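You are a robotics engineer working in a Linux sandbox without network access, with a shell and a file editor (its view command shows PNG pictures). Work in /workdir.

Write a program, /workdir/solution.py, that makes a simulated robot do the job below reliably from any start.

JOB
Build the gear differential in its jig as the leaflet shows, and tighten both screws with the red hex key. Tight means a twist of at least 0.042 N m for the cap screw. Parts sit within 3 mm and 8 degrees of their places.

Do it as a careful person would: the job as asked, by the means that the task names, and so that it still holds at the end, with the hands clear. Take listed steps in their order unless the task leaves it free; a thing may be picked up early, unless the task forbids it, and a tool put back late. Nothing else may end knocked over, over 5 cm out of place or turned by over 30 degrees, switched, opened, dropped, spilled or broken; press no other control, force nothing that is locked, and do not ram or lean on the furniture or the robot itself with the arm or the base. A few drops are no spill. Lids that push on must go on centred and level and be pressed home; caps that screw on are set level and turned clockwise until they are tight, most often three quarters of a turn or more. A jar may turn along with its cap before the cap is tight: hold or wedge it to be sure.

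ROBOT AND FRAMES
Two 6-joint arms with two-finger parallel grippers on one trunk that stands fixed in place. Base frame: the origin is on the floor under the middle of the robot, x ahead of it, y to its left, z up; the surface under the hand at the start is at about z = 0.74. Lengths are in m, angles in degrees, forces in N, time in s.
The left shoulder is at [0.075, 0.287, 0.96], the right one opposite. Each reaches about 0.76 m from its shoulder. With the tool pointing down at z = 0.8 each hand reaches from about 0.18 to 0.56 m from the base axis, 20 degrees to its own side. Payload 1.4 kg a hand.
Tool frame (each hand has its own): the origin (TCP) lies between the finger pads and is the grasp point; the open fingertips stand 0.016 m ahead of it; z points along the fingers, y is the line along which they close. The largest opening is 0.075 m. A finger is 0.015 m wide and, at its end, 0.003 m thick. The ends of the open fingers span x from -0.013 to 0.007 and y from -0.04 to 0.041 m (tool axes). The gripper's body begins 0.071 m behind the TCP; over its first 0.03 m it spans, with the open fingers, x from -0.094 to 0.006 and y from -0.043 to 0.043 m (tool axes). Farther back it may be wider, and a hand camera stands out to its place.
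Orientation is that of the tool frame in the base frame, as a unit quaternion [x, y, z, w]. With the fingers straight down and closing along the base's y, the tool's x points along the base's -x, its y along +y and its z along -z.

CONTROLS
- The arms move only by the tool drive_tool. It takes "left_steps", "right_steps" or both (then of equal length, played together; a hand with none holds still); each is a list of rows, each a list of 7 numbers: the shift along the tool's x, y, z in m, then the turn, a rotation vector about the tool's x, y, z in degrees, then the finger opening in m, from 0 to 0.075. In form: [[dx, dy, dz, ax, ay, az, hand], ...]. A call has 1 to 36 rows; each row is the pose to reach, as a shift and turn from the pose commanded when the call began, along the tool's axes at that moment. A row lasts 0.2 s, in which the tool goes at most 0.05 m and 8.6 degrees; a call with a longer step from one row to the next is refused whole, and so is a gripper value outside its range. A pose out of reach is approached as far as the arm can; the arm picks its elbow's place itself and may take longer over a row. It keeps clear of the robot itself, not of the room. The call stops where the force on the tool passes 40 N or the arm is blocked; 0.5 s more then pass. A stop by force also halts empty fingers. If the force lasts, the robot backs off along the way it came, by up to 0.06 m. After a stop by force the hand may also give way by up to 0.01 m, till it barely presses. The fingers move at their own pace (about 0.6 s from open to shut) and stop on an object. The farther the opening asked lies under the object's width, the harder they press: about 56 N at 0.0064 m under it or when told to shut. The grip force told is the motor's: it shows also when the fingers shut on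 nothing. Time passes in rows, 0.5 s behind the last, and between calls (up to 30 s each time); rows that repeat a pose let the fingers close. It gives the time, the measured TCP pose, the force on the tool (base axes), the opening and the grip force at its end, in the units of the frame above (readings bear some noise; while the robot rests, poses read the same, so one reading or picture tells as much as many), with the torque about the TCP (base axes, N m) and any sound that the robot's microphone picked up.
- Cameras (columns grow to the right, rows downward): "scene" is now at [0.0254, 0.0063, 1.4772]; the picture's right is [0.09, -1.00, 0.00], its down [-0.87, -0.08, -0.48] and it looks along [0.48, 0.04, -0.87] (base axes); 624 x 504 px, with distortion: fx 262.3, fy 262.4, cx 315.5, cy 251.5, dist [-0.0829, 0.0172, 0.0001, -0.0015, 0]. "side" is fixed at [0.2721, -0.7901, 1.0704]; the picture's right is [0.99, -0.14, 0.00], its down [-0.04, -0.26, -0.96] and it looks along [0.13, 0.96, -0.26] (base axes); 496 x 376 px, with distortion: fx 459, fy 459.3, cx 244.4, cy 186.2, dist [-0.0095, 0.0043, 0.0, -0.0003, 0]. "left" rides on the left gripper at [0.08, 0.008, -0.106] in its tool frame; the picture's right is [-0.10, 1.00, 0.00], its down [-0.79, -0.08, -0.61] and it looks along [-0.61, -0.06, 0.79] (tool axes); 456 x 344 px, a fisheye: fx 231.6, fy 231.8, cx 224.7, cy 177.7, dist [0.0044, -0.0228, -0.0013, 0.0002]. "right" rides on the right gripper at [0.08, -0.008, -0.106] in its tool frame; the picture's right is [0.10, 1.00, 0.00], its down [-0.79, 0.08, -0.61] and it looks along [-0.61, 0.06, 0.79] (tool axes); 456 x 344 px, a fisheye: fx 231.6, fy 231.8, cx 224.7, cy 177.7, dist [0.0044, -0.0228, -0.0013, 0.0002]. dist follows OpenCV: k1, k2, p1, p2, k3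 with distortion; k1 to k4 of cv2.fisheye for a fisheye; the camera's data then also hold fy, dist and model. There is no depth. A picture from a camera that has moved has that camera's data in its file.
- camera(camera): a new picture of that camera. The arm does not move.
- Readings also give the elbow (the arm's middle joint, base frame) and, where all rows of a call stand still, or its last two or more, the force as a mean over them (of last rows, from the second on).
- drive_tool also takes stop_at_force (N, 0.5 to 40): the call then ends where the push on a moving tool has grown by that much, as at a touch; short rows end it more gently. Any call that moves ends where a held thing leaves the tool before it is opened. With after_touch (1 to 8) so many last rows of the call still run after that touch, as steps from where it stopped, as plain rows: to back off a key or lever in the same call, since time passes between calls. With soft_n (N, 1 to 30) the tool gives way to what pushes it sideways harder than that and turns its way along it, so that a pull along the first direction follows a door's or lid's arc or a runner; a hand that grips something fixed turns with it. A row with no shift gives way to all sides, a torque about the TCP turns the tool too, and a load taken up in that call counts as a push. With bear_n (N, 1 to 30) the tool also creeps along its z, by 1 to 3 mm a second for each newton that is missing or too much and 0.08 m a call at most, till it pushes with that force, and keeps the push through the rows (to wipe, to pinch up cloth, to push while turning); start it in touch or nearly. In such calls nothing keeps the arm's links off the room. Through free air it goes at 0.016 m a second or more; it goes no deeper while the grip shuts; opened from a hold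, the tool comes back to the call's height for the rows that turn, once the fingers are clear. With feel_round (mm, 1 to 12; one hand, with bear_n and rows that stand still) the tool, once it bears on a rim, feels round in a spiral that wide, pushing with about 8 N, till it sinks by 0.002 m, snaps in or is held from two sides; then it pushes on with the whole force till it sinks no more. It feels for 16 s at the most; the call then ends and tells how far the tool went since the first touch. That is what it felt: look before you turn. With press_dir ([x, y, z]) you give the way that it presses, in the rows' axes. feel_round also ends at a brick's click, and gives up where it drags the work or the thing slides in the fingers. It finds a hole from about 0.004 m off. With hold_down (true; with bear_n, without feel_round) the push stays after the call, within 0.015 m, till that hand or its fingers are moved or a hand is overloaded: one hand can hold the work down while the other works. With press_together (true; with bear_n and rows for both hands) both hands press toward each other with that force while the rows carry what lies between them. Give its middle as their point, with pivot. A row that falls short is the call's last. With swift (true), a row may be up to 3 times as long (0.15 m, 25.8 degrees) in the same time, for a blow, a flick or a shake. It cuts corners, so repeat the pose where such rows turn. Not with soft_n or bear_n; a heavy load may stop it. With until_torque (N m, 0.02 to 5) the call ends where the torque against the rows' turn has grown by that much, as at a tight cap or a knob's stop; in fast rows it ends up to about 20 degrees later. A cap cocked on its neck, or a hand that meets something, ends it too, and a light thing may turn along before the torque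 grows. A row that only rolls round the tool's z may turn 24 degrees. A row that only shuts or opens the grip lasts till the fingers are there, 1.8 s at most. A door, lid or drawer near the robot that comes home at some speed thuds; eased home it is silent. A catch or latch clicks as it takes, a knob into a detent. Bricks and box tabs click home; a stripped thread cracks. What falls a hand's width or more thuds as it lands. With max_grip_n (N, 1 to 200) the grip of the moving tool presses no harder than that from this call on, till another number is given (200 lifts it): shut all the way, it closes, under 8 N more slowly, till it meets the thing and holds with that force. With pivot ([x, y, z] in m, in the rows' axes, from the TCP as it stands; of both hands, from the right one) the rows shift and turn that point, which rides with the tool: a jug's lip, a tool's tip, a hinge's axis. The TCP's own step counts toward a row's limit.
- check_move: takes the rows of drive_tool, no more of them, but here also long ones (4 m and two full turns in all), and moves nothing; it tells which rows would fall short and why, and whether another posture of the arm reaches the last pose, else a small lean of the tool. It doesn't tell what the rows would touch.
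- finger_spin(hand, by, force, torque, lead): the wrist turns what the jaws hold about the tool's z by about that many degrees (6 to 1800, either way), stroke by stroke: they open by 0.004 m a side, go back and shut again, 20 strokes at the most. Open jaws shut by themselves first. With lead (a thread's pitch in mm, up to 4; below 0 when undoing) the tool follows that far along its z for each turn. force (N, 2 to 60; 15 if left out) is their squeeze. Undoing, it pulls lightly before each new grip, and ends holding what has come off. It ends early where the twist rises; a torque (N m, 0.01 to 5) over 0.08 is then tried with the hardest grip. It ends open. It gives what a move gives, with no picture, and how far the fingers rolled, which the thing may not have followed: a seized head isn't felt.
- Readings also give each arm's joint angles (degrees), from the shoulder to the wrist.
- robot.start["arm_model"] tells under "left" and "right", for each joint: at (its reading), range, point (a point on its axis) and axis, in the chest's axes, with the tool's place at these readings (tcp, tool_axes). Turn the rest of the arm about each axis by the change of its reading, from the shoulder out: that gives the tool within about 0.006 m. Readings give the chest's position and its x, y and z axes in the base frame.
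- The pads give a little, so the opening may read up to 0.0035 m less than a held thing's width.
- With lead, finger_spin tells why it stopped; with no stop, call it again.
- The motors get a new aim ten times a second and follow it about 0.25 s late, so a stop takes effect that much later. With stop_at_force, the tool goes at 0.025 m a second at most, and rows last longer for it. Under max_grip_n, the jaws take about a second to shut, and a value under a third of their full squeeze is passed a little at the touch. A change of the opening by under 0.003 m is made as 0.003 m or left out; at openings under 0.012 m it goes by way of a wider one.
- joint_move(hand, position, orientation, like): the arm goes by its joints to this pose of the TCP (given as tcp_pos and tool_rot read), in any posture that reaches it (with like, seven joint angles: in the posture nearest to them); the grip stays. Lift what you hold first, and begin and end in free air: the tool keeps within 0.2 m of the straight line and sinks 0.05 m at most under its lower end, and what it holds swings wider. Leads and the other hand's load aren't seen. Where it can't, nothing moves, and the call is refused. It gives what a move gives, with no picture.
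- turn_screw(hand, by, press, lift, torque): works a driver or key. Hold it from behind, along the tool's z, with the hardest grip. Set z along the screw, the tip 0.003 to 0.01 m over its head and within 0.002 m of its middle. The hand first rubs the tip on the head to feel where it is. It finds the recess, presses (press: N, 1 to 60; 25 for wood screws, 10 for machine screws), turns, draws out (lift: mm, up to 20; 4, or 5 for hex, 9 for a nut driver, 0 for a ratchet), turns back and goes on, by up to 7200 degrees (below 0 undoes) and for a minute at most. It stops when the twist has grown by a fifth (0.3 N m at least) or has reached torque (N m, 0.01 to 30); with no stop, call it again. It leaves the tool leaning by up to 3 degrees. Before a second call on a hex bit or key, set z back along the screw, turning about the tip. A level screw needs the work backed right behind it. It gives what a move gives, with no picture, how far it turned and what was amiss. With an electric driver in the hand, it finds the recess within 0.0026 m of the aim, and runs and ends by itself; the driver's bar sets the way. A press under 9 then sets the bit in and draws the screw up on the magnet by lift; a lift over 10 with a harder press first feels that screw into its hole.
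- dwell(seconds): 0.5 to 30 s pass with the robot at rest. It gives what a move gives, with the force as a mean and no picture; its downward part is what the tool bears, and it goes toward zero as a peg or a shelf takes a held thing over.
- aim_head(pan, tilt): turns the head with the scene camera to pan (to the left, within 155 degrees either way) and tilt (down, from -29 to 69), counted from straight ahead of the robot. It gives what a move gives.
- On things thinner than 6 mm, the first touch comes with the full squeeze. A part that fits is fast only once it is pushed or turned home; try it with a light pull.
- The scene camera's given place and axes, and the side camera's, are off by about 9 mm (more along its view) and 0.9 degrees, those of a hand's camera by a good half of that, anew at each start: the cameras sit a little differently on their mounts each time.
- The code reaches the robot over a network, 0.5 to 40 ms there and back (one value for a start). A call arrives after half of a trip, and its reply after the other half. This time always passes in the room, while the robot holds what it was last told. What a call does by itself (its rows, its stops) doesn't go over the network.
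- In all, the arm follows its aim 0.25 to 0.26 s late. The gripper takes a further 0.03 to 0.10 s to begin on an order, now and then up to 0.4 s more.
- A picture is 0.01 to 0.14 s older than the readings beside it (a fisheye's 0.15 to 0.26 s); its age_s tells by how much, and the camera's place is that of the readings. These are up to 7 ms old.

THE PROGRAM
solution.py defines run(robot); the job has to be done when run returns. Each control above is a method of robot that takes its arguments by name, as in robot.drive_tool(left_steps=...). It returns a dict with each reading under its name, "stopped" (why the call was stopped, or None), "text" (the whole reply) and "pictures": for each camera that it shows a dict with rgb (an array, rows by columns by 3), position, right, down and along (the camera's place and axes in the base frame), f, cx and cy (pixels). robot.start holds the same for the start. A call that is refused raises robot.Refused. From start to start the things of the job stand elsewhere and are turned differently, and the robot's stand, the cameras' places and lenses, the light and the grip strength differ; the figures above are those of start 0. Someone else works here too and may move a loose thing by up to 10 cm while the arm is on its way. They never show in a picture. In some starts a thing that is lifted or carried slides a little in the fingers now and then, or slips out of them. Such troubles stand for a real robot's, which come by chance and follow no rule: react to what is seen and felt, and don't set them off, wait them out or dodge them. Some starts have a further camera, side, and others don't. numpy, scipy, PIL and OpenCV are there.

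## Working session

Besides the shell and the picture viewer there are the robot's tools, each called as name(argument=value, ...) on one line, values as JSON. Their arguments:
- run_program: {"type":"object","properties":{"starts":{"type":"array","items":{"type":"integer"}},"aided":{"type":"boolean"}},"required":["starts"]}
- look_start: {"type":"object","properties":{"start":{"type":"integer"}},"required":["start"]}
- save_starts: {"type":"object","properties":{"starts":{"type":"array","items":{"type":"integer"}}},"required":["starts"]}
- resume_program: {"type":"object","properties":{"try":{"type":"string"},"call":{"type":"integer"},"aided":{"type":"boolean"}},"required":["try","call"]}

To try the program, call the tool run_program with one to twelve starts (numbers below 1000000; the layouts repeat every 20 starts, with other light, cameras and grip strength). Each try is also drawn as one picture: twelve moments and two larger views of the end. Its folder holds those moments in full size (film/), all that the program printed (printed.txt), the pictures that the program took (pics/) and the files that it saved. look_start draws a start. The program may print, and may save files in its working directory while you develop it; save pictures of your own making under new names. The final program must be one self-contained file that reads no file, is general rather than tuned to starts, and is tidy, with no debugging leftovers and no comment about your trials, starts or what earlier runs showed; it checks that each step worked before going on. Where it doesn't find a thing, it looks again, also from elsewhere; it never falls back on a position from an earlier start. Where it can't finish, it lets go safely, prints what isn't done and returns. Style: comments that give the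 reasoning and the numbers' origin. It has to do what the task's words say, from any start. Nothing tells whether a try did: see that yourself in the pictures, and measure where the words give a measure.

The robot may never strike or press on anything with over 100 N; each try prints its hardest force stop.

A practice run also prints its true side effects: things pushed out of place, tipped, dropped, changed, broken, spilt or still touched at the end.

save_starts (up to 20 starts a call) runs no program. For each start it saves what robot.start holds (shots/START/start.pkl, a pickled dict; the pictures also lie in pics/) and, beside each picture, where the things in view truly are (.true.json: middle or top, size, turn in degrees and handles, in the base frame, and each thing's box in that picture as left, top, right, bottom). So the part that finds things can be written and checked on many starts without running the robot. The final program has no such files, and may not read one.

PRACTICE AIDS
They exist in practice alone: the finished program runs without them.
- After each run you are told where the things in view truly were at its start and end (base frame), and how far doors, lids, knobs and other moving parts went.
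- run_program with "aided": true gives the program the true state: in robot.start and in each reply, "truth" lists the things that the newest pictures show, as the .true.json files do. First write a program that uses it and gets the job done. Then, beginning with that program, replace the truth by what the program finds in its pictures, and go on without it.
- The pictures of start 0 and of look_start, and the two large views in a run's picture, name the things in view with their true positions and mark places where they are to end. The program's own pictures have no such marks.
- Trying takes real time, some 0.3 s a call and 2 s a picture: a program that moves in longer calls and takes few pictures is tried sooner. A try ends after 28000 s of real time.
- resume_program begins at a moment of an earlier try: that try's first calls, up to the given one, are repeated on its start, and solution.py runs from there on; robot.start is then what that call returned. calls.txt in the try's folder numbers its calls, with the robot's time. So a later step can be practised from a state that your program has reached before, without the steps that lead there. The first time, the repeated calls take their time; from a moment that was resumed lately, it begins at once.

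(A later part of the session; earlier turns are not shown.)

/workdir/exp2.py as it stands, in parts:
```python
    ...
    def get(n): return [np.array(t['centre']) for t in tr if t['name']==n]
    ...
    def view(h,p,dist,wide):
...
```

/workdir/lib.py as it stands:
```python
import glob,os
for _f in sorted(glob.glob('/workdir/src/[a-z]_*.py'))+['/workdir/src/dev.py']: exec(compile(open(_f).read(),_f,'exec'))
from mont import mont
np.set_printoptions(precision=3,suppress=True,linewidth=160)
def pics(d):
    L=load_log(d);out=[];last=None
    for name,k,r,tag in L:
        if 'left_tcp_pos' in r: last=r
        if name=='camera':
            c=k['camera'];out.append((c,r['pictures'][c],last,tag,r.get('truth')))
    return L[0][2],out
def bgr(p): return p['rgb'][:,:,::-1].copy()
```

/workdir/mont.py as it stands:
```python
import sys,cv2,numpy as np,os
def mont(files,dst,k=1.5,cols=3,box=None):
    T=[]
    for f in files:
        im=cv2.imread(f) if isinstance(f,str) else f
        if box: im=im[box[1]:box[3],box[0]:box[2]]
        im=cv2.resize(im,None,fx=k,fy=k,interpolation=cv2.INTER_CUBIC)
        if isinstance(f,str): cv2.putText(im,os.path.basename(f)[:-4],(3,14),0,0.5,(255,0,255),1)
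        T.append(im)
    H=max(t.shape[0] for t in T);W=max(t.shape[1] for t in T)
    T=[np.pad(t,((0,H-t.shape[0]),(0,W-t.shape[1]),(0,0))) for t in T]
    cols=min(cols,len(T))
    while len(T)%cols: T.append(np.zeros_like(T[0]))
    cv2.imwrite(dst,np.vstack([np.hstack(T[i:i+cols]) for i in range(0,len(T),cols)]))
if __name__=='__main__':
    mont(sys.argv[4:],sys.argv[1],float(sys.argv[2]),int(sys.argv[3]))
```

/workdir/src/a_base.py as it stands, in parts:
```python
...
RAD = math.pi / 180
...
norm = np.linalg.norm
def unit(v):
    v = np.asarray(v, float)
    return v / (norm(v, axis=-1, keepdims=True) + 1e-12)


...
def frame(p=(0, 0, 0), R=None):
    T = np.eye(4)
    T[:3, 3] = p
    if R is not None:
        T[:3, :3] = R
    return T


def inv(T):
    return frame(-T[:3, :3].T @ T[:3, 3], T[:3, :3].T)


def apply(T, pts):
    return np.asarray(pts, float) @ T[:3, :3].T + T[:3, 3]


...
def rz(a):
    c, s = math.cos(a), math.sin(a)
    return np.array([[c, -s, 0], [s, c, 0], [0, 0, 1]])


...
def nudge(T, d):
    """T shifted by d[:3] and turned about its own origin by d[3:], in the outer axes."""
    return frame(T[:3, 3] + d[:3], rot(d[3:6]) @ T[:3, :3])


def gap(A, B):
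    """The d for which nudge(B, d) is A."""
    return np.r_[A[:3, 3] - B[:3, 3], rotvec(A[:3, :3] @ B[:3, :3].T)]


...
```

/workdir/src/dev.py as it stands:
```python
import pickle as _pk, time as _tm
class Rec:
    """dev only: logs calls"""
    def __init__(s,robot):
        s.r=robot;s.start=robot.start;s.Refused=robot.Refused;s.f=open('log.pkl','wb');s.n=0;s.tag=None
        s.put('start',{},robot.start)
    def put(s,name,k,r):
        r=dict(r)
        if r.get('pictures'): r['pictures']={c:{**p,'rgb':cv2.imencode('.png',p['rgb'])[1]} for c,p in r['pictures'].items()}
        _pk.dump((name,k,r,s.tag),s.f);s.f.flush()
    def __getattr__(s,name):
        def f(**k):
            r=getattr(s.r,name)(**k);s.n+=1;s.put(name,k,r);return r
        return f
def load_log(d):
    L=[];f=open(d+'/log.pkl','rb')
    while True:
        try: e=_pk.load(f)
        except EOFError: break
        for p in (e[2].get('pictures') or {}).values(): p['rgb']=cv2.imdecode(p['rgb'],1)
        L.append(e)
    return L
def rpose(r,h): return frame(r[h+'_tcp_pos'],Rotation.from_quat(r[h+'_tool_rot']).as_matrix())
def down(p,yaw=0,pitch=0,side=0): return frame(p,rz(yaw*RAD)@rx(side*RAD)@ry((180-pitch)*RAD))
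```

View /workdir/view/a.png

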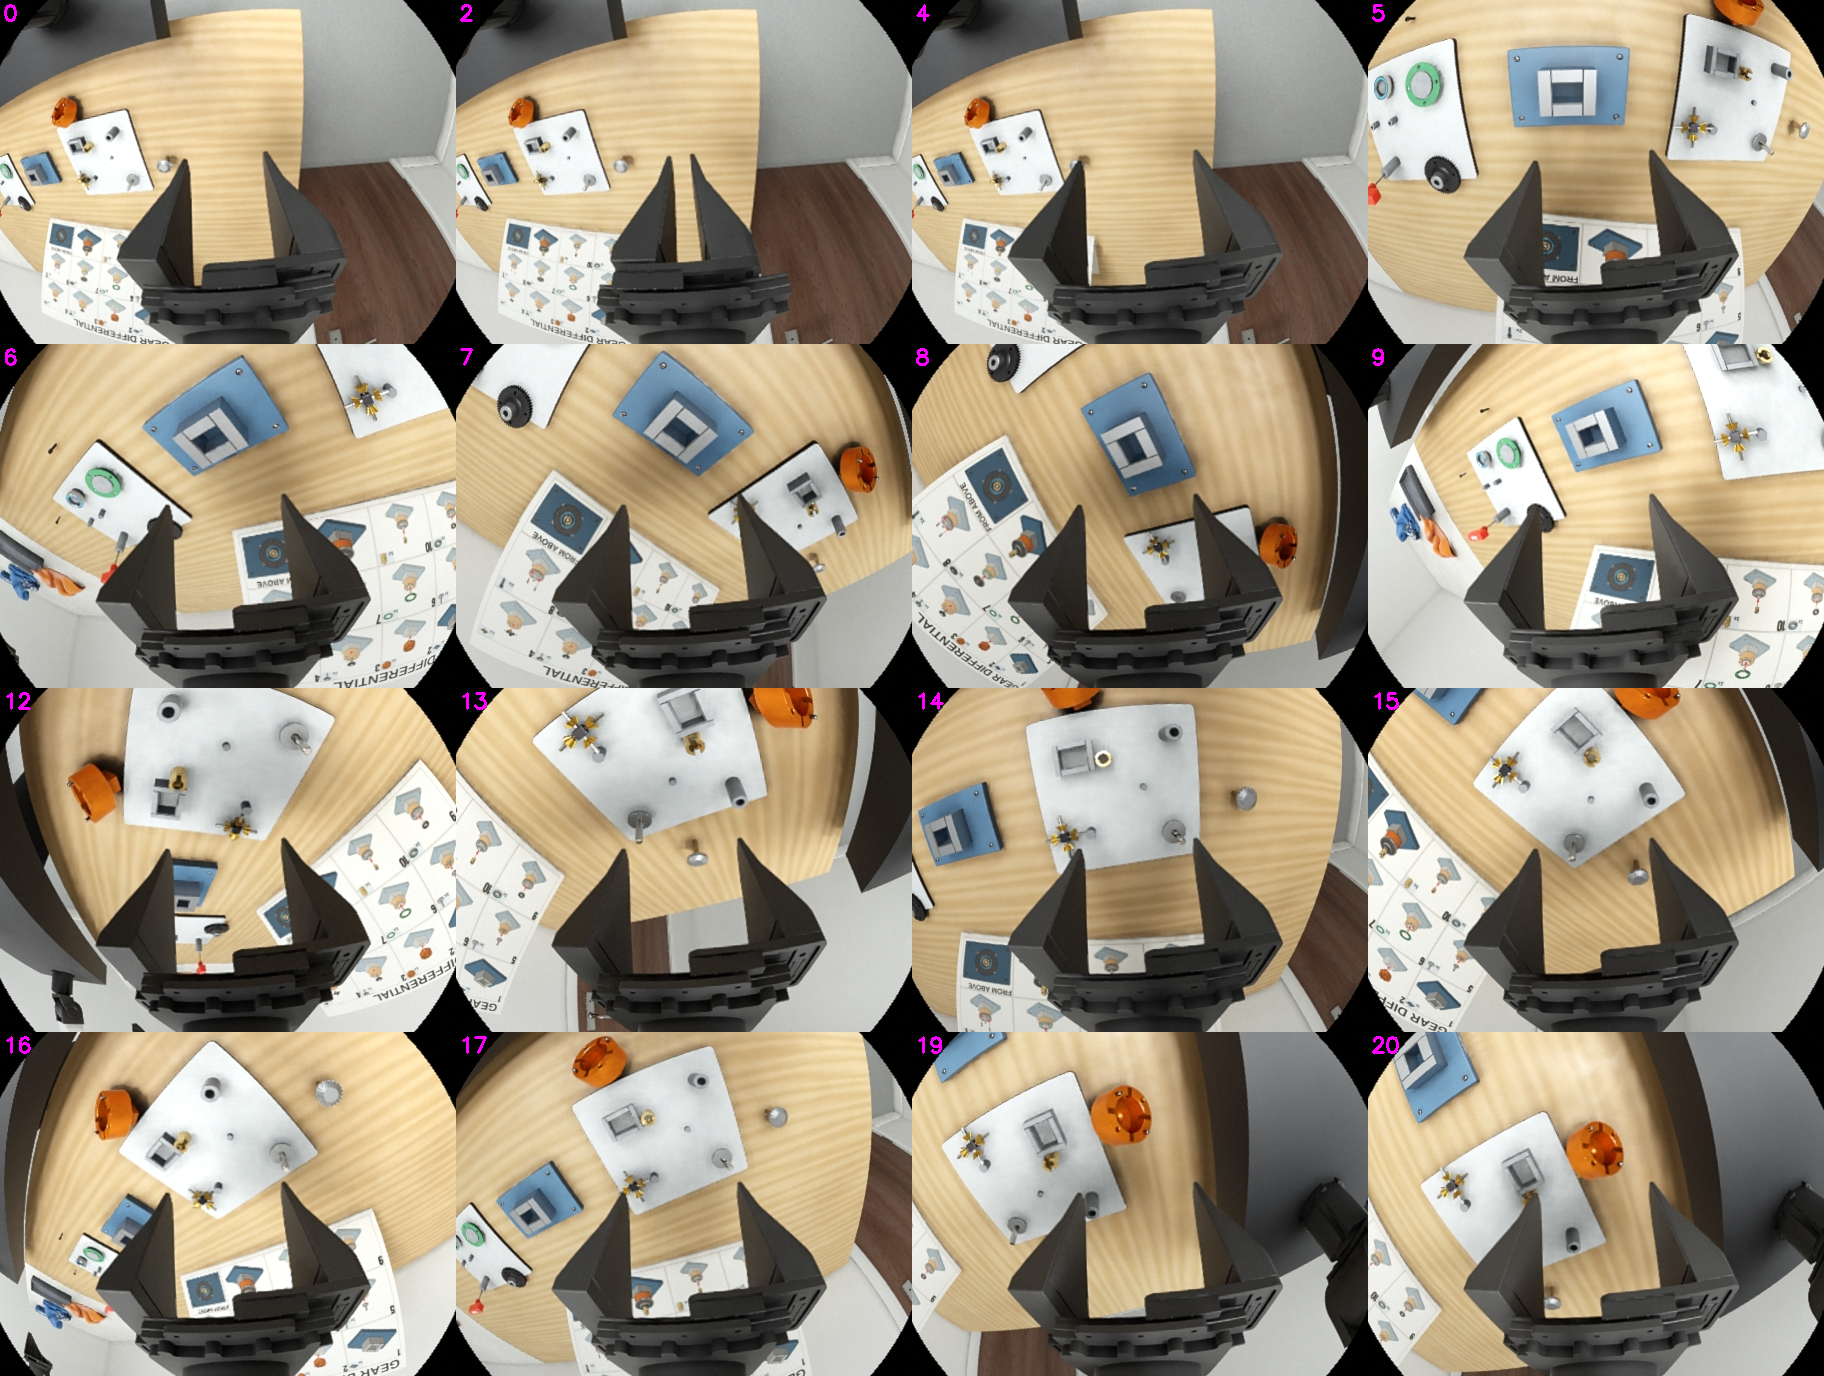

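```bash
cd /workdir; cat > src/b_shape.py <<'E'


# ---------------------------------------------------------------------------- solid models

MM = 0.001
# Typical picture colours of an upward face, when the table's wood is scaled to WOOD.
WOOD = (215, 183, 133)
PAINT = dict(wood=WOOD, white=(208, 208, 208), black=(28, 28, 28), dark=(58, 58, 62), finger=(55, 55, 55),
             grey=(160, 160, 164), shade=(85, 85, 90), steel=(170, 170, 172), blue=(98, 134, 168),
             navy=(35, 55, 80), orange=(235, 125, 30), rust=(185, 75, 8), hole=(70, 30, 8), brass=(190, 150, 65),
             gold=(185, 135, 35), green=(95, 175, 120), cyan=(110, 175, 205), red=(235, 65, 50))


class Cone:
    """A cylinder or frustum (mm) from z0 to z1 along the z of the frame `at`; `cut` removes material."""

    def __init__(self, paint, z0, z1, r0, r1=None, at=None, cut=False, edges=True):
        self.paint, self.cut, self.edges = paint, cut, edges
        self.z, self.r = np.array([z0, z1]) * MM, np.array([r0, r0 if r1 is None else r1]) * MM
        self.T = np.eye(4) if at is None else at
        self.slope = (self.r[1] - self.r[0]) / (self.z[1] - self.z[0])

    def distance(self, pts):
        p = (pts - self.T[:3, 3]) @ self.T[:3, :3]
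        side = np.hypot(p[..., 0], p[..., 1]) - self.r[0] - self.slope * (p[..., 2] - self.z[0])
        return np.maximum(side / math.hypot(1, self.slope), np.maximum(self.z[0] - p[..., 2], p[..., 2] - self.z[1]))

    def creases(self, step):
        for z, r in zip(self.z, self.r):
            n = 4 * max(2, round(r * math.pi / 2 / step))
            a = (np.arange(n) + 0.5) * 2 * math.pi / n
            yield (apply(self.T, np.c_[r * np.cos(a), r * np.sin(a), z + 0 * a]),
                   np.c_[-np.sin(a), np.cos(a), 0 * a] @ self.T[:3, :3].T)

    def limbs(self, eye, step):
        """Points on, and directions of, the two lines that outline the mantle as seen from `eye`."""
        e = (eye - self.T[:3, 3]) @ self.T[:3, :3]
        c = (self.r[0] + self.slope * (e[2] - self.z[0])) / (math.hypot(e[0], e[1]) + 1e-9)
        if abs(c) < 0.97:
            for s in (-1, 1):
                a = math.atan2(e[1], e[0]) + s * math.acos(c)
                yield along(*apply(self.T, np.c_[self.r * math.cos(a), self.r * math.sin(a), self.z]), step)

    def span(self, eye, rays):
        """Where the rays enter and leave."""
        o, d = (eye - self.T[:3, 3]) @ self.T[:3, :3], self.T[:3, :3].T @ rays.T
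        dz = d[2] + 1e-12
        s0, s1 = (self.z[0] - o[2]) / dz, (self.z[1] - o[2]) / dz
        r, dr = self.r[0] + self.slope * (o[2] - self.z[0]), self.slope * dz
        a = d[0] ** 2 + d[1] ** 2 - dr ** 2 + 1e-14
        b = o[0] * d[0] + o[1] * d[1] - r * dr
        disc = b * b - a * (o[0] ** 2 + o[1] ** 2 - r * r)
        root = np.sqrt(np.maximum(disc, 0))
        t0, t1 = (-b - root) / a, (-b + root) / a
        t0, t1 = np.where((a < 0) & (dr < 0), -9.0, t0), np.where((a < 0) & (dr > 0), 9.0, t1)
        return np.where(disc < 0, 9.0, np.maximum(t0, np.minimum(s0, s1))), np.minimum(t1, np.maximum(s0, s1))

    def normal(self, pts):
        p = (pts - self.T[:3, 3]) @ self.T[:3, :3]
        n = unit(p * [1, 1, 0]) - self.slope * Z
        n[p[:, 2] < self.z[0] + 1e-6], n[p[:, 2] > self.z[1] - 1e-6] = -Z, Z
        return unit(n) @ self.T[:3, :3].T


class Block:
    """A convex body with eight corners (mm): two quadrilaterals, joined corner to corner."""

    FACES = ((0, 1, 2, 3), (4, 5, 6, 7), (0, 1, 5, 4), (1, 2, 6, 5), (2, 3, 7, 6), (3, 0, 4, 7))
    EDGES = ((0, 1), (1, 2), (2, 3), (3, 0), (4, 5), (5, 6), (6, 7), (7, 4), (0, 4), (1, 5), (2, 6), (3, 7))

    def __init__(self, paint, corners, at=None, cut=False, edges=True):
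        self.paint, self.cut, self.edges = paint, cut, edges
        self.v = apply(np.eye(4) if at is None else at, np.array(corners) * MM)
        f = self.v[np.array(self.FACES)]
        n = unit(np.cross(f[:, 2] - f[:, 0], f[:, 3] - f[:, 1]) * 1e6)
        self.n = n * np.sign(((f.mean(1) - self.v.mean(0)) * n).sum(1))[:, None]
        self.d = (f.mean(1) * self.n).sum(1)

    def distance(self, pts):
        return (pts @ self.n.T - self.d).max(-1)

    def creases(self, step):
        return (along(self.v[i], self.v[j], step) for i, j in self.EDGES)

    def limbs(self, eye, step):
        return ()

    def span(self, eye, rays):
        speed = self.n @ rays.T + 1e-12
        t = (self.d - self.n @ eye)[:, None] / speed
        return np.where(speed < 0, t, -9.0).max(0), np.where(speed > 0, t, 9.0).min(0)

    def normal(self, pts):
        return self.n[(pts @ self.n.T - self.d).argmax(1)]


def along(a, b, step):
    n = max(1, round(norm(b - a) / step))
    return a + (b - a) * ((np.arange(n) + 0.5) / n)[:, None], np.tile(unit(b - a), (n, 1))


def box(paint, z0, z1, wx, wy, **more):
    return Block(paint, [(sx * wx / 2, sy * wy / 2, z) for z in (z0, z1)
                         for sx, sy in ((-1, -1), (1, -1), (1, 1), (-1, 1))], **more)


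def spot(x, y, z=0, turn=0):
    """The frame at (x, y, z) mm in axes turned about z by `turn` degrees."""
    return frame(rz(turn * RAD) @ np.array([x, y, z]) * MM, rz(turn * RAD))


class Shape:
    """Convex pieces laid over one another in order; a later piece overrides the earlier ones."""

    def __init__(self, pieces, step):
        self.pieces, self.step = pieces, step * MM
        self.solid = np.array([not p.cut for p in pieces])
        self.colour = np.array([PAINT[p.paint] for p in pieces], float)
        found = [(pts, tan, np.full(len(pts), i)) for i, p in enumerate(pieces) for pts, tan in p.creases(self.step)]
        pts, tan, owner = (np.concatenate(a) for a in zip(*found))
        hull = pts[self.solid[owner]]
        self.lo, self.hi = hull.min(0), hull.max(0)
        self.mid = (self.lo + self.hi) / 2
        self.radius = norm(hull - self.mid, axis=1).max() + self.step
        # A piece's edge is an edge of the whole only where there is both air and material round it.
        u = unit(np.cross(tan, [0.31, 0.53, 0.79]))
        v = np.cross(tan, u)
        filled = sum(self.distance(pts + 1e-4 * (math.cos(a) * u + math.sin(a) * v)) < 0 for a in np.arange(12) * 0.524)
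        keep = (filled > 0) & (filled < 12) & np.array([p.edges for p in pieces])[owner]
        self.pts, self.tan, self.owner = pts[keep], tan[keep], owner[keep]
        self.skin = pts[(filled > 0) & (filled < 12)]

    def distance(self, pts):
        """About how far the points are from the surface (negative inside)."""
        d = np.full(pts.shape[:-1], 9.0)
        for p in self.pieces:
            d = np.maximum(d, -p.distance(pts)) if p.cut else np.minimum(d, p.distance(pts))
        return d

    def outline(self, eye):
        found = [(pts, tan, np.full(len(pts), i)) for i, p in enumerate(self.pieces) if p.edges and not p.cut
                 for pts, tan in p.limbs(eye, self.step)]
        return [np.concatenate(a) for a in zip((self.pts, self.tan, self.owner), *found)]

    def cast(self, eye, rays):
        """The distance to the first surface along each ray (9 for a miss), and that surface's piece."""
        spans = np.array([p.span(eye, rays) for p in self.pieces])
        t0, t1 = spans[:, 0], spans[:, 1]
        t = np.where(t0 < t1, np.where(self.solid[:, None], t0, t1), 9.0)
        t[t < 0] = 9.0
        if not self.solid.all():
            inside, probe = np.zeros(t.shape, bool), t + 2e-6
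            for j, solid in enumerate(self.solid):
                hit = (t0[j] < probe) & (probe < t1[j])
                inside = inside | hit if solid else inside & ~hit
            t[~inside] = 9.0
        return t.min(0), t.argmin(0)

    def normals(self, pts, piece):
        n = np.zeros_like(pts)
        for i in np.unique(piece):
            n[piece == i] = self.pieces[i].normal(pts[piece == i]) * (1 if self.solid[i] else -1)
        return n


class Thing:
    """A shape at a place."""

    def __init__(self, name, shape, T=None):
        self.name, self.shape, self.T = name, shape, T

    def at(self, T):
        return Thing(self.name, self.shape, T)

    def distance(self, pts):
        return self.shape.distance((pts - self.T[:3, 3]) @ self.T[:3, :3])

    def centre(self):
        return apply(self.T, self.shape.mid)


TABLE = 0.74


def trace(things, eye, rays):
    """Depth, expected colour and index of the thing (-1 for the table) that each ray meets."""
    depth = np.where(rays[:, 2] < -0.02, (TABLE - eye[2]) / np.minimum(rays[:, 2], -0.02), 8.0)
    colour, which = np.tile(np.array(WOOD, float), (len(rays), 1)), np.full(len(rays), -1)
    for k, thing in enumerate(things):
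        shape, R = thing.shape, thing.T[:3, :3]
        to = thing.centre() - eye
        near = np.flatnonzero(rays @ to > math.sqrt(to @ to - shape.radius ** 2) if norm(to) > shape.radius
                              else np.ones(len(rays)))
        if len(near):
            o, d = (eye - thing.T[:3, 3]) @ R, rays[near] @ R
            t, piece = shape.cast(o, d)
            hit = t < depth[near]
            near, t, piece = near[hit], t[hit], piece[hit]
            # The light comes from above: walls look about two thirds as bright as tops.
            up = shape.normals(o + t[:, None] * d[hit], piece) @ R[2]
            depth[near], which[near] = t, k
            colour[near] = shape.colour[piece] * (0.68 + 0.32 * np.maximum(up, -0.5))[:, None]
    return depth, colour, which
E
cat > src/d_view.py <<'E'


# ---------------------------------------------------------------------------- pictures and fitting

class View:
    """A picture with its lens and the best known place of its camera (columns right, down, along)."""

    def __init__(self, pic):
        self.rgb = pic["rgb"]
        self.f, self.c = np.array([pic["f"], pic.get("fy", pic["f"])]), np.array([pic["cx"], pic["cy"]])
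        self.k = np.array(pic.get("dist", np.zeros(5)), float)
        self.fisheye = pic.get("model") == "fisheye"
        U, _, Vt = np.linalg.svd(np.array([pic["right"], pic["down"], pic["along"]], float).T)
        self.told = frame(pic["position"], U @ Vt)
        self.T = self.told.copy()
        self.free = np.ones(self.rgb.shape[:2], np.uint8)
        self.own = []
        self.gain = np.ones(3, np.float32)
        self.cache = {}

    def bend(self, a):
        """Picture radius (in focal lengths) of a ray at the angle `a` from the optical axis."""
        k = self.k
        if self.fisheye:
            s = a * a
            return a * (1 + s * (k[0] + s * (k[1] + s * (k[2] + s * k[3]))))
        r = np.tan(np.minimum(a, 1.15))
        return r * (1 + r * r * (k[0] + r * r * k[1]))

    def project(self, pts):
        p = (pts - self.T[:3, 3]) @ self.T[:3, :3]
        r = np.hypot(p[..., 0], p[..., 1]) + 1e-12
        return p[..., :2] * (self.bend(np.minimum(np.arctan2(r, p[..., 2]), 1.5)) / r)[..., None] * self.f + self.c

    def rays(self, px):
        m = (np.asarray(px, float) - self.c) / self.f
        r = np.hypot(m[..., 0], m[..., 1]) + 1e-12
        table = np.linspace(0, 1.5 if self.fisheye else 1.15, 300)
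        a = np.interp(r, self.bend(table), table)
        return np.concatenate([m * (np.sin(a) / r)[..., None], np.cos(a)[..., None]], -1) @ self.T[:3, :3].T

    def on_plane(self, px, z):
        d = self.rays(px)
        return self.T[:3, 3] + d * ((z - self.T[2, 3]) / np.minimum(d[..., 2], -0.02))[..., None]

    def usable(self, px):
        h, w = self.free.shape
        x, y = np.rint(px[..., 0]).astype(int), np.rint(px[..., 1]).astype(int)
        return (x > 2) & (x < w - 3) & (y > 2) & (y < h - 3) & (self.free[y.clip(0, h - 1), x.clip(0, w - 1)] > 0)

    def balance(self):
        """Scales the channels so that the table looks like WOOD, whatever the light and exposure."""
        h, w = self.free.shape
        px = np.stack(np.meshgrid(np.arange(10, w - 10, 5), np.arange(5, h - 10, 5)), -1).reshape(-1, 2)
        c = self.rgb[px[:, 1], px[:, 0]].astype(float) + 1
        warm = np.log(c[:, 0] / c[:, 2])
        wood = (warm > 0.2) & (warm < 0.9) & (c[:, 0] > 60) & (c[:, 1] > 0.7 * c[:, 0]) & self.usable(px)
        if wood.sum() > 50:
            self.gain = (WOOD / np.median(c[wood], 0)).astype(np.float32)
        self.cache = {}

    def smooth(self, blur):
        if blur not in self.cache:
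            self.cache[blur] = cv2.GaussianBlur(self.rgb * self.gain, (0, 0), blur)
        return self.cache[blur]

    def sample(self, px, blur=0.6):
        grid = px.reshape(-1, px.shape[-2], 2).astype(np.float32)
        return cv2.remap(self.smooth(blur), grid, None, cv2.INTER_CUBIC if blur < 1 else cv2.INTER_LINEAR,
                         borderMode=cv2.BORDER_REPLICATE).reshape(px.shape[:-1] + (3,))


class Edges:
    """The edges of one thing that a view should show, with the colour step expected across each."""

    def __init__(self, view, thing, others=(), most=400):
        self.view, self.thing = view, thing
        eye = view.T[:3, 3]
        pts, tan, owner = thing.shape.outline(apply(inv(thing.T), eye))
        pts, tan = apply(thing.T, pts), tan @ thing.T[:3, :3].T
        px = view.project(pts)
        way = view.project(pts + 1e-5 * tan) - px
        # An edge seen nearly end-on tells nothing.
        ok = np.flatnonzero(view.usable(px) & (norm(way, axis=1) * norm(pts - eye, axis=1) > 0.3e-5 * view.f[0]))
        if len(ok) > 2 * most:
            ok = ok[np.linspace(0, len(ok) - 1, 2 * most).astype(int)]
        pts, px, owner, n = pts[ok], px[ok], owner[ok], unit(way[ok] * 1e3)[:, ::-1] * [1, -1]
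        scene = [thing] + [t for t in list(others) + view.own if t.name != thing.name]
        probes = view.rays(px[:, None] + np.array([-1.8, -0.15, 0.15, 1.8])[:, None] * n[:, None])
        depth, colour, which = (a.reshape((len(px), 4) + a.shape[1:]) for a in trace(scene, eye, probes.reshape(-1, 3)))
        step = colour[:, 2] - colour[:, 1]
        size = norm(step, axis=1)
        off = depth[:, 1:3] - norm(pts - eye, axis=1)[:, None]
        ok = (np.abs(off.min(1)) < 1.2 * MM) & (size > 25) & (which[:, 1:3] == 0).any(1)
        # Two edges closer than the lens's blur push each other's peaks apart, so they count less.
        crowd = (norm(colour[:, 0] - colour[:, 1], axis=1) + norm(colour[:, 3] - colour[:, 2], axis=1)) / (size + 1)
        self.pts, self.px, self.n, self.owner = pts[ok], px[ok], n[ok], owner[ok]
        self.step, self.size, self.clean = unit(step[ok]), size[ok], 1 / (1 + 3 * crowd[ok] ** 2)
        self.rim = (which[ok, 1] != which[ok, 2])
        self.flow = np.stack([view.project(self.pts + 1e-5 * a) - self.px for a in np.eye(3)], -1) / 1e-5

    def motion(self, about):
        """Pixels moved (N x 2 x 6) for a shift of the thing and a turn about the point `about`."""
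        return np.concatenate([self.flow, np.cross((self.pts - about)[:, None], self.flow)], -1)

    def response(self, px, blur):
        """From about -1 to 1: how well the picture shows each edge at the pixels `px` (... x N x 2)."""
        d = self.n * max(1.2, blur)
        change = self.view.sample(px + d, blur) - self.view.sample(px - d, blur)
        fit = (change * self.step).sum(-1)
        return np.tanh(fit / (0.3 * self.size + 8)) * np.abs(fit) / (norm(change, axis=-1) + 3)

    def measure(self, reach):
        """How far across each edge the picture shows it (pixels), and how much to trust that."""
        s = np.arange(-reach - 1, reach + 1.01, 0.5)
        line = self.view.sample(self.px[:, None] + s[:, None] * self.n[:, None])
        change = line[:, 2:] - line[:, :-2]
        fit = (change * self.step[:, None]).sum(-1)
        a, b, c = fit[:, :-2], fit[:, 1:-1], fit[:, 2:]
        good = np.tanh(b / (0.15 * self.size[:, None] + 4)) * (b / (norm(change[:, 1:-1], axis=-1) + 1)) ** 2
        good = good * ((b >= a) & (b > c) & (b > 3))
        i = (good * np.exp(-0.5 * (s[2:-2] / reach) ** 2)).argmax(1)
        j = np.arange(len(i))
        a, b, c = a[j, i], b[j, i], c[j, i]
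        return s[2:-2][i] + 0.25 * ((a - c) / np.minimum(a - 2 * b + c, -1e-6)).clip(-1, 1), good[j, i] * self.clean


EDGE_NOISE = 0.6  # pixels; wider than one edge point's scatter, as neighbouring points share their errors


def solve(J, r, w, info, pull, width):
    """Robust least squares for J d = r with a prior (information `info`, centred on `pull`)."""
    d = np.zeros(J.shape[1])
    for scale in (width, width, width * 0.6, width * 0.4, width * 0.25, 0, 0):
        k = w / (1 + ((r - J @ d) / max(scale, 0.5)) ** 2) ** 2 / EDGE_NOISE ** 2
        H = J.T @ (J * k[:, None]) + info
        d = np.linalg.solve(H, J.T @ (k * r) + info @ pull)
    return d, H


def search(sets, motions, cov, rounds=5, count=400):
    """The offset, within about two deviations `cov` of none, at which the edges match best."""
    rng = np.random.default_rng(0)
    root = np.linalg.cholesky(cov)
    picks = [np.linspace(0, len(e.px) - 1, min(len(e.px), 90)).astype(int) for e in sets]
    thin = []
    for e, k in zip(sets, picks):
        t = object.__new__(Edges)
        t.view, t.px, t.n, t.step, t.size = e.view, e.px[k], e.n[k], e.step[k], e.size[k]
        thin.append(t)
    flows = [m[k] @ root for m, k in zip(motions, picks)]
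    reach = math.sqrt(np.mean(np.concatenate([(f ** 2).sum((1, 2)) for f in flows])))
    best, width = np.zeros((1, len(cov))), 1.1
    for _ in range(rounds):
        z = np.r_[best, best[rng.integers(len(best), size=count)] + width * rng.standard_normal((count, len(cov)))]
        blur = min((1, 2, 3, 5, 8), key=lambda b: abs(b - 0.35 * width * reach))
        score = sum(t.response(t.px + np.moveaxis(f @ z.T, -1, 0), blur).sum(1) for t, f in zip(thin, flows))
        score = score / sum(len(k) for k in picks) - 0.004 * (z ** 2).sum(1)
        best, width = z[np.argsort(-score)[:12]], width * 0.5
    return root @ best[0]


def spread(mm, degrees):
    return np.diag(np.r_[np.broadcast_to(mm, 3) * MM, np.broadcast_to(degrees, 3) * RAD] ** 2)


def agreement(sets):
    """The share of the expected edges that the picture shows within about a pixel."""
    total = hits = 0
    for e in sets:
        r, w = e.measure(2)
        total += e.clean.sum()
        hits += (np.minimum(w * 1.6, e.clean) * np.exp(-(r / 1.1) ** 4)).sum()
    return hits / (total + 2)


def locate_camera(view, marks, others, cov):
    """Moves the view's camera, from a guess with the covariance `cov`, to where the `marks` fit."""
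    guess, info = view.T.copy(), np.linalg.inv(cov)
    wide = cov[3:, 3:].trace() + cov[:3, :3].trace() / 0.04 > 0.014 ** 2
    H, sets = info, []
    for reach in (None, 5, 3, 2) if wide else (4, 2):
        sets = [e for e in (Edges(view, t, others) for t in marks) if len(e.px) > 5]
        if not sets:
            return 0.0, cov
        motions = [-e.motion(view.T[:3, 3]) for e in sets]
        if reach is None:
            d = search(sets, motions, cov, 6, 600)
        else:
            J = np.concatenate([np.einsum("ni,nij->nj", e.n, m) for e, m in zip(sets, motions)])
            r, w = (np.concatenate(a) for a in zip(*(e.measure(reach) for e in sets)))
            d, H = solve(J, r, w, info, gap(guess, view.T), reach)
        view.T = nudge(view.T, d)
    for e in sets:
        e.px = view.project(e.pts)
    return agreement(sets), np.linalg.inv(H)
E
cat > src/c_models.py <<'E'


def jig_shape(g):
    return Shape([box("blue", 0, g['h0'], g['wx'], g['wy']), box("grey", g['h0'], g['h1'], g['tx'], g['ty']),
                  box("shade", g['h0'], g['h1'], g['px'], g['py'], cut=True)], 2.5)


def plate(g):
    return [box("black", 0, g['t']-0.05, g['w'], g['w']), box("white", g['t']-0.05, g['t'], g['w'], g['w'])]


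def tube(g,k,hole=True):
    at=spot(g[k+'x'],g[k+'y'])
    return [Cone("grey", 8, g[k+'h'], g[k+'r'], at=at)]+([Cone("black", 9, g[k+'h'], g[k+'i'], at=at, cut=True)] if hole else [])


def gear_board_shape(g):
    at=spot(g['cx'],g['cy'])
    return Shape(plate(g)+[box("grey",8,g['ch'],g['cwx'],g['cwy'],at=at),box("shade",8,g['ch'],g['cpx'],g['cpy'],at=at,cut=True)]+tube(g,'s')+tube(g,'p',0)+tube(g,'u',0), 3)


def flange_board_shape(g):
    return Shape(plate(g)+tube(g,'k')+tube(g,'a')+tube(g,'b'), 3)

GEO={'jig':(jig_shape,dict(h0=15,h1=43,wx=84,wy=120,tx=42,ty=48,px=19,py=25)),
'gear board':(gear_board_shape,dict(t=8,w=180,cx=-45,cy=-40,ch=22,cwx=28,cwy=33,cpx=19,cpy=25,sx=-55,sy=55,sh=39,sr=8,si=3.5,px=45,py=-30,ph=18,pr=5,ux=0,uy=20,uh=14,ur=3)),
'flange board':(flange_board_shape,dict(t=8,w=180,kx=55,ky=-48,kh=44,kr=7,ki=2,ax=-5,ay=-28,ah=22,ar=4.5,ai=2.2,bx=-5,by=-65,bh=22,br=4.5,bi=2.2))}
E
cat >> lib.py <<'E'
def overlay(v,things,others=(),k=2,box=None,meas=False):
    im=v.rgb[:,:,::-1].copy()
    x0,y0,x1,y1=box if box is not None else (0,0,im.shape[1],im.shape[0])
    M=np.array([[k,0,-k*x0+(k-1)/2],[0,k,-k*y0+(k-1)/2]],float)
    im=cv2.warpAffine(im,M,(int((x1-x0)*k),int((y1-y0)*k)),flags=cv2.INTER_CUBIC)
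    for t in things:
        e=Edges(v,t,list(others)+list(things),most=3000)
        for p,n in zip(e.px@M[:,:2].T+M[:,2],e.n):
            d=np.array([n[1],-n[0]])*1.2
            cv2.line(im,tuple(np.int32((p-d)*16)),tuple(np.int32((p+d)*16)),(255,0,255),1,cv2.LINE_AA,4)
    return im
def around(v,p,r):
    c=v.project(np.array(p,float));w=r/norm(p-v.T[:3,3])*v.f[0];return (c[0]-w,c[1]-w,c[0]+w,c[1]+w)
def crop(v,things,p,r,size=300,others=()):
    b=around(v,p,r);return cv2.resize(overlay(v,things,others,size/(b[2]-b[0]),b),(size,size))
def tpose(t,z=None): return frame([*t['centre'][:2],TABLE if z is None else z],rz((t['yaw']+90)*RAD))
def rough_mask(v):
    g=v.rgb.max(2);m=(g<95).astype(np.uint8);m[:125]=0
    m=cv2.morphologyEx(m,cv2.MORPH_OPEN,np.ones((3,3),np.uint8))
    n,l=cv2.connectedComponents(m);ids=[i for i in np.unique(l[270:330,170:290]) if i]
    m=np.isin(l,ids).astype(np.uint8);m[275:]=1
    yy,xx=np.mgrid[:344,:456];m[np.hypot(xx-v.c[0],yy-v.c[1])>225]=1
    v.free=1-cv2.dilate(m,np.ones((7,7),np.uint8))
E
cat > t1.py <<'E'
from lib import *
import time
st,P=pics('runs/006_start7')
tr={t['name']:t for t in st['truth']}
W=[Thing(n,GEO[n][0](GEO[n][1]),tpose(tr[m])) for n,m in(('jig','differential jig'),('gear board',)*2,('flange board',)*2)]
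ims=[]
for i in [5,6,8,14,16,40,46,48,50]:
    v=View(P[i][1]);rough_mask(v);v.balance();t0=time.time()
    a,cov=locate_camera(v,W,W,spread(7,2.5))
    print(i,round(a,2),gap(v.T,v.told)*[1e3,1e3,1e3,57,57,57],time.time()-t0)
    ims.append(overlay(v,W,k=1.4,box=(0,0,456,280)))
mont(ims,'view/a.png',1,3)
E
python3 t1.py
```

```text
5 0.77 [-4.822 -0.366 30.991  1.53  -1.186 -1.834] 0.13836908340454102
6 0.75 [-5.193  7.607 23.933  2.355 -1.299 -0.811] 0.12893104553222656
8 0.75 [-1.408 -7.319 25.092  2.268 -0.304 -1.47 ] 0.12081384658813477
14 0.85 [-3.116 -2.992 31.77   1.324 -0.835 -1.838] 0.11880707740783691
16 0.86 [-2.993  6.403 29.262  1.189 -1.241 -1.068] 0.13484668731689453
40 0.75 [ 0.021 11.381 16.929  0.851 -4.344  0.072] 0.1408705711364746
46 0.79 [ 4.343  6.774 16.395 -1.463 -3.339  0.059] 0.1003420352935791
48 0.75 [ 2.959  5.885 18.18  -0.443 -3.701  0.726] 0.10543322563171387
50 0.82 [ 4.176  5.423 20.567 -0.718 -4.062  0.236] 0.10244226455688477
```

View /workdir/view/a.png

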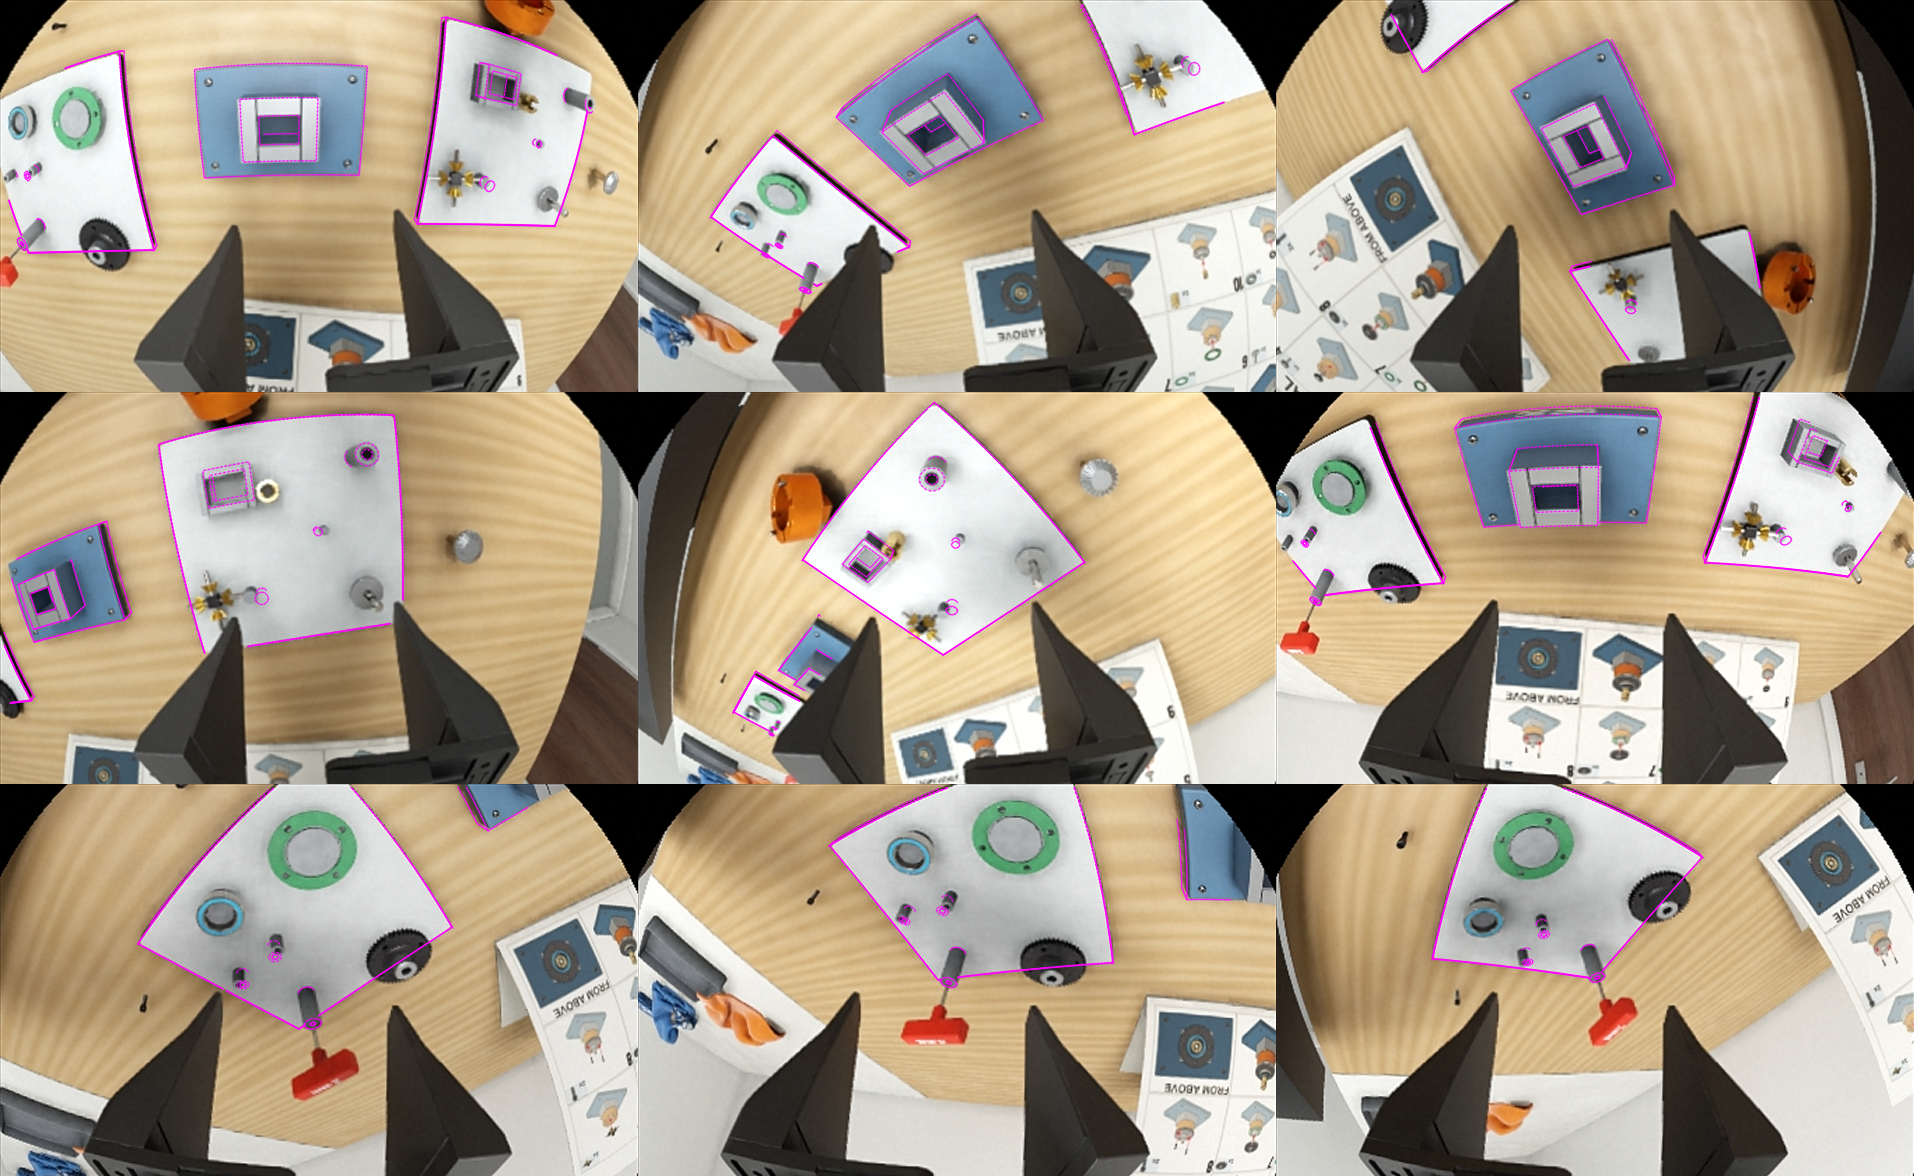

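```bash
cd /workdir; sed -i 's/ok = (np.abs(off.min(1)) < 1.2 \* MM)/ok = (np.abs(off.min(1)) < 3.5 * MM)/' src/d_view.py
cat > t2.py <<'E'
from lib import *
import pickle
D={}
for run in('006_start7','006_start10'):
    st,P=pics('runs/'+run)
    tr={t['name']:t for t in st['truth']}
    W=[Thing(n,GEO[n][0](GEO[n][1]),tpose(tr[m])) for n,m in(('jig','differential jig'),('gear board',)*2,('flange board',)*2)]
    V=[]
    for c,p,r,tag,_ in P:
        v=View(p);rough_mask(v);v.balance()
        v.a,cov=locate_camera(v,W,W,spread(10,2.5));v.cache={};v.tag=tag;v.r=r;v.hand=c;V.append(v)
    print(np.round([v.a for v in V],2))
    D[run]=dict(st=st,V=[v.__dict__ for v in V],W={t.name:t.T for t in W})
pickle.dump(D,open('geo1.pkl','wb'))
E
cat >> lib.py <<'E'
import pickle
def undict(d):
    v=object.__new__(View);v.__dict__.update(d);return v
def loadgeo(f='geo1.pkl'):
    D=pickle.load(open(f,'rb'))
    for d in D.values(): d['V']=[undict(x) for x in d['V']]
    return D
def savegeo(D,f):
    pickle.dump({k:{**d,'V':[{**v.__dict__,'cache':{},'own':[]} for v in d['V']]} for k,d in D.items()},open(f,'wb'))
def best_views(V,p,n):
    c=[v for v in V if v.a>0.55 and v.usable(v.project(p+np.array([[0,0,0],[.015,0,0],[-.015,0,0],[0,.015,0],[0,-.015,0]]))).all()]
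    return sorted(c,key=lambda v:norm(v.T[:3,3]-p))[:n]
E
python3 t2.py; python3 - <<'E'
from lib import *
D=loadgeo();ims=[]
for n,r,k in(('differential case',.036,0),('planet cross',.03,0),('sun gear',.025,0),('drive cup',.018,0),('ring gear',.036,0)):
    for d in D.values():
        p=np.array([t['centre'] for t in d['st']['truth'] if t['name']==n][k])
        for v in best_views(d['V'],p,4)[:3]: ims.append(crop(v,[],p,r,310))
mont(ims,'view/a.png',1,6)
E
```

```text
[0.84 0.84 0.84 0.85 0.85 0.77 0.74 0.74 0.74 0.8  0.84 0.84 0.8  0.8  0.83 0.85 0.85 0.82 0.83 0.73 0.7  0.83 0.84 0.84 0.8  0.85 0.84 0.83 0.92 0.91 0.94
 0.73 0.84 0.81 0.88 0.89 0.89 0.88 0.89 0.79 0.75 0.76 0.77 0.83 0.77 0.81 0.78 0.83 0.73 0.77 0.79 0.75 0.8  0.8  0.84 0.82 0.79 0.88 0.82 0.77 0.84 0.77
 0.77 0.69 0.76 0.65 0.81 0.83 0.77 0.78]
[0.82 0.82 0.82 0.82 0.8  0.73 0.68 0.68 0.7  0.8  0.72 0.74 0.76 0.77 0.74 0.83 0.74 0.65 0.69 0.71 0.8  0.81 0.78 0.77 0.74 0.77 0.83 0.87 0.82 0.72 0.74
 0.79 0.88 0.88 0.88 0.88 0.88 0.68 0.61 0.77 0.71 0.71 0.74 0.76 0.75 0.76 0.76 0.73 0.86 0.73 0.76 0.76 0.76 0.8  0.71 0.76 0.83 0.85 0.8  0.72 0.76 0.74
 0.71 0.62 0.84 0.86 0.84 0.72]
```

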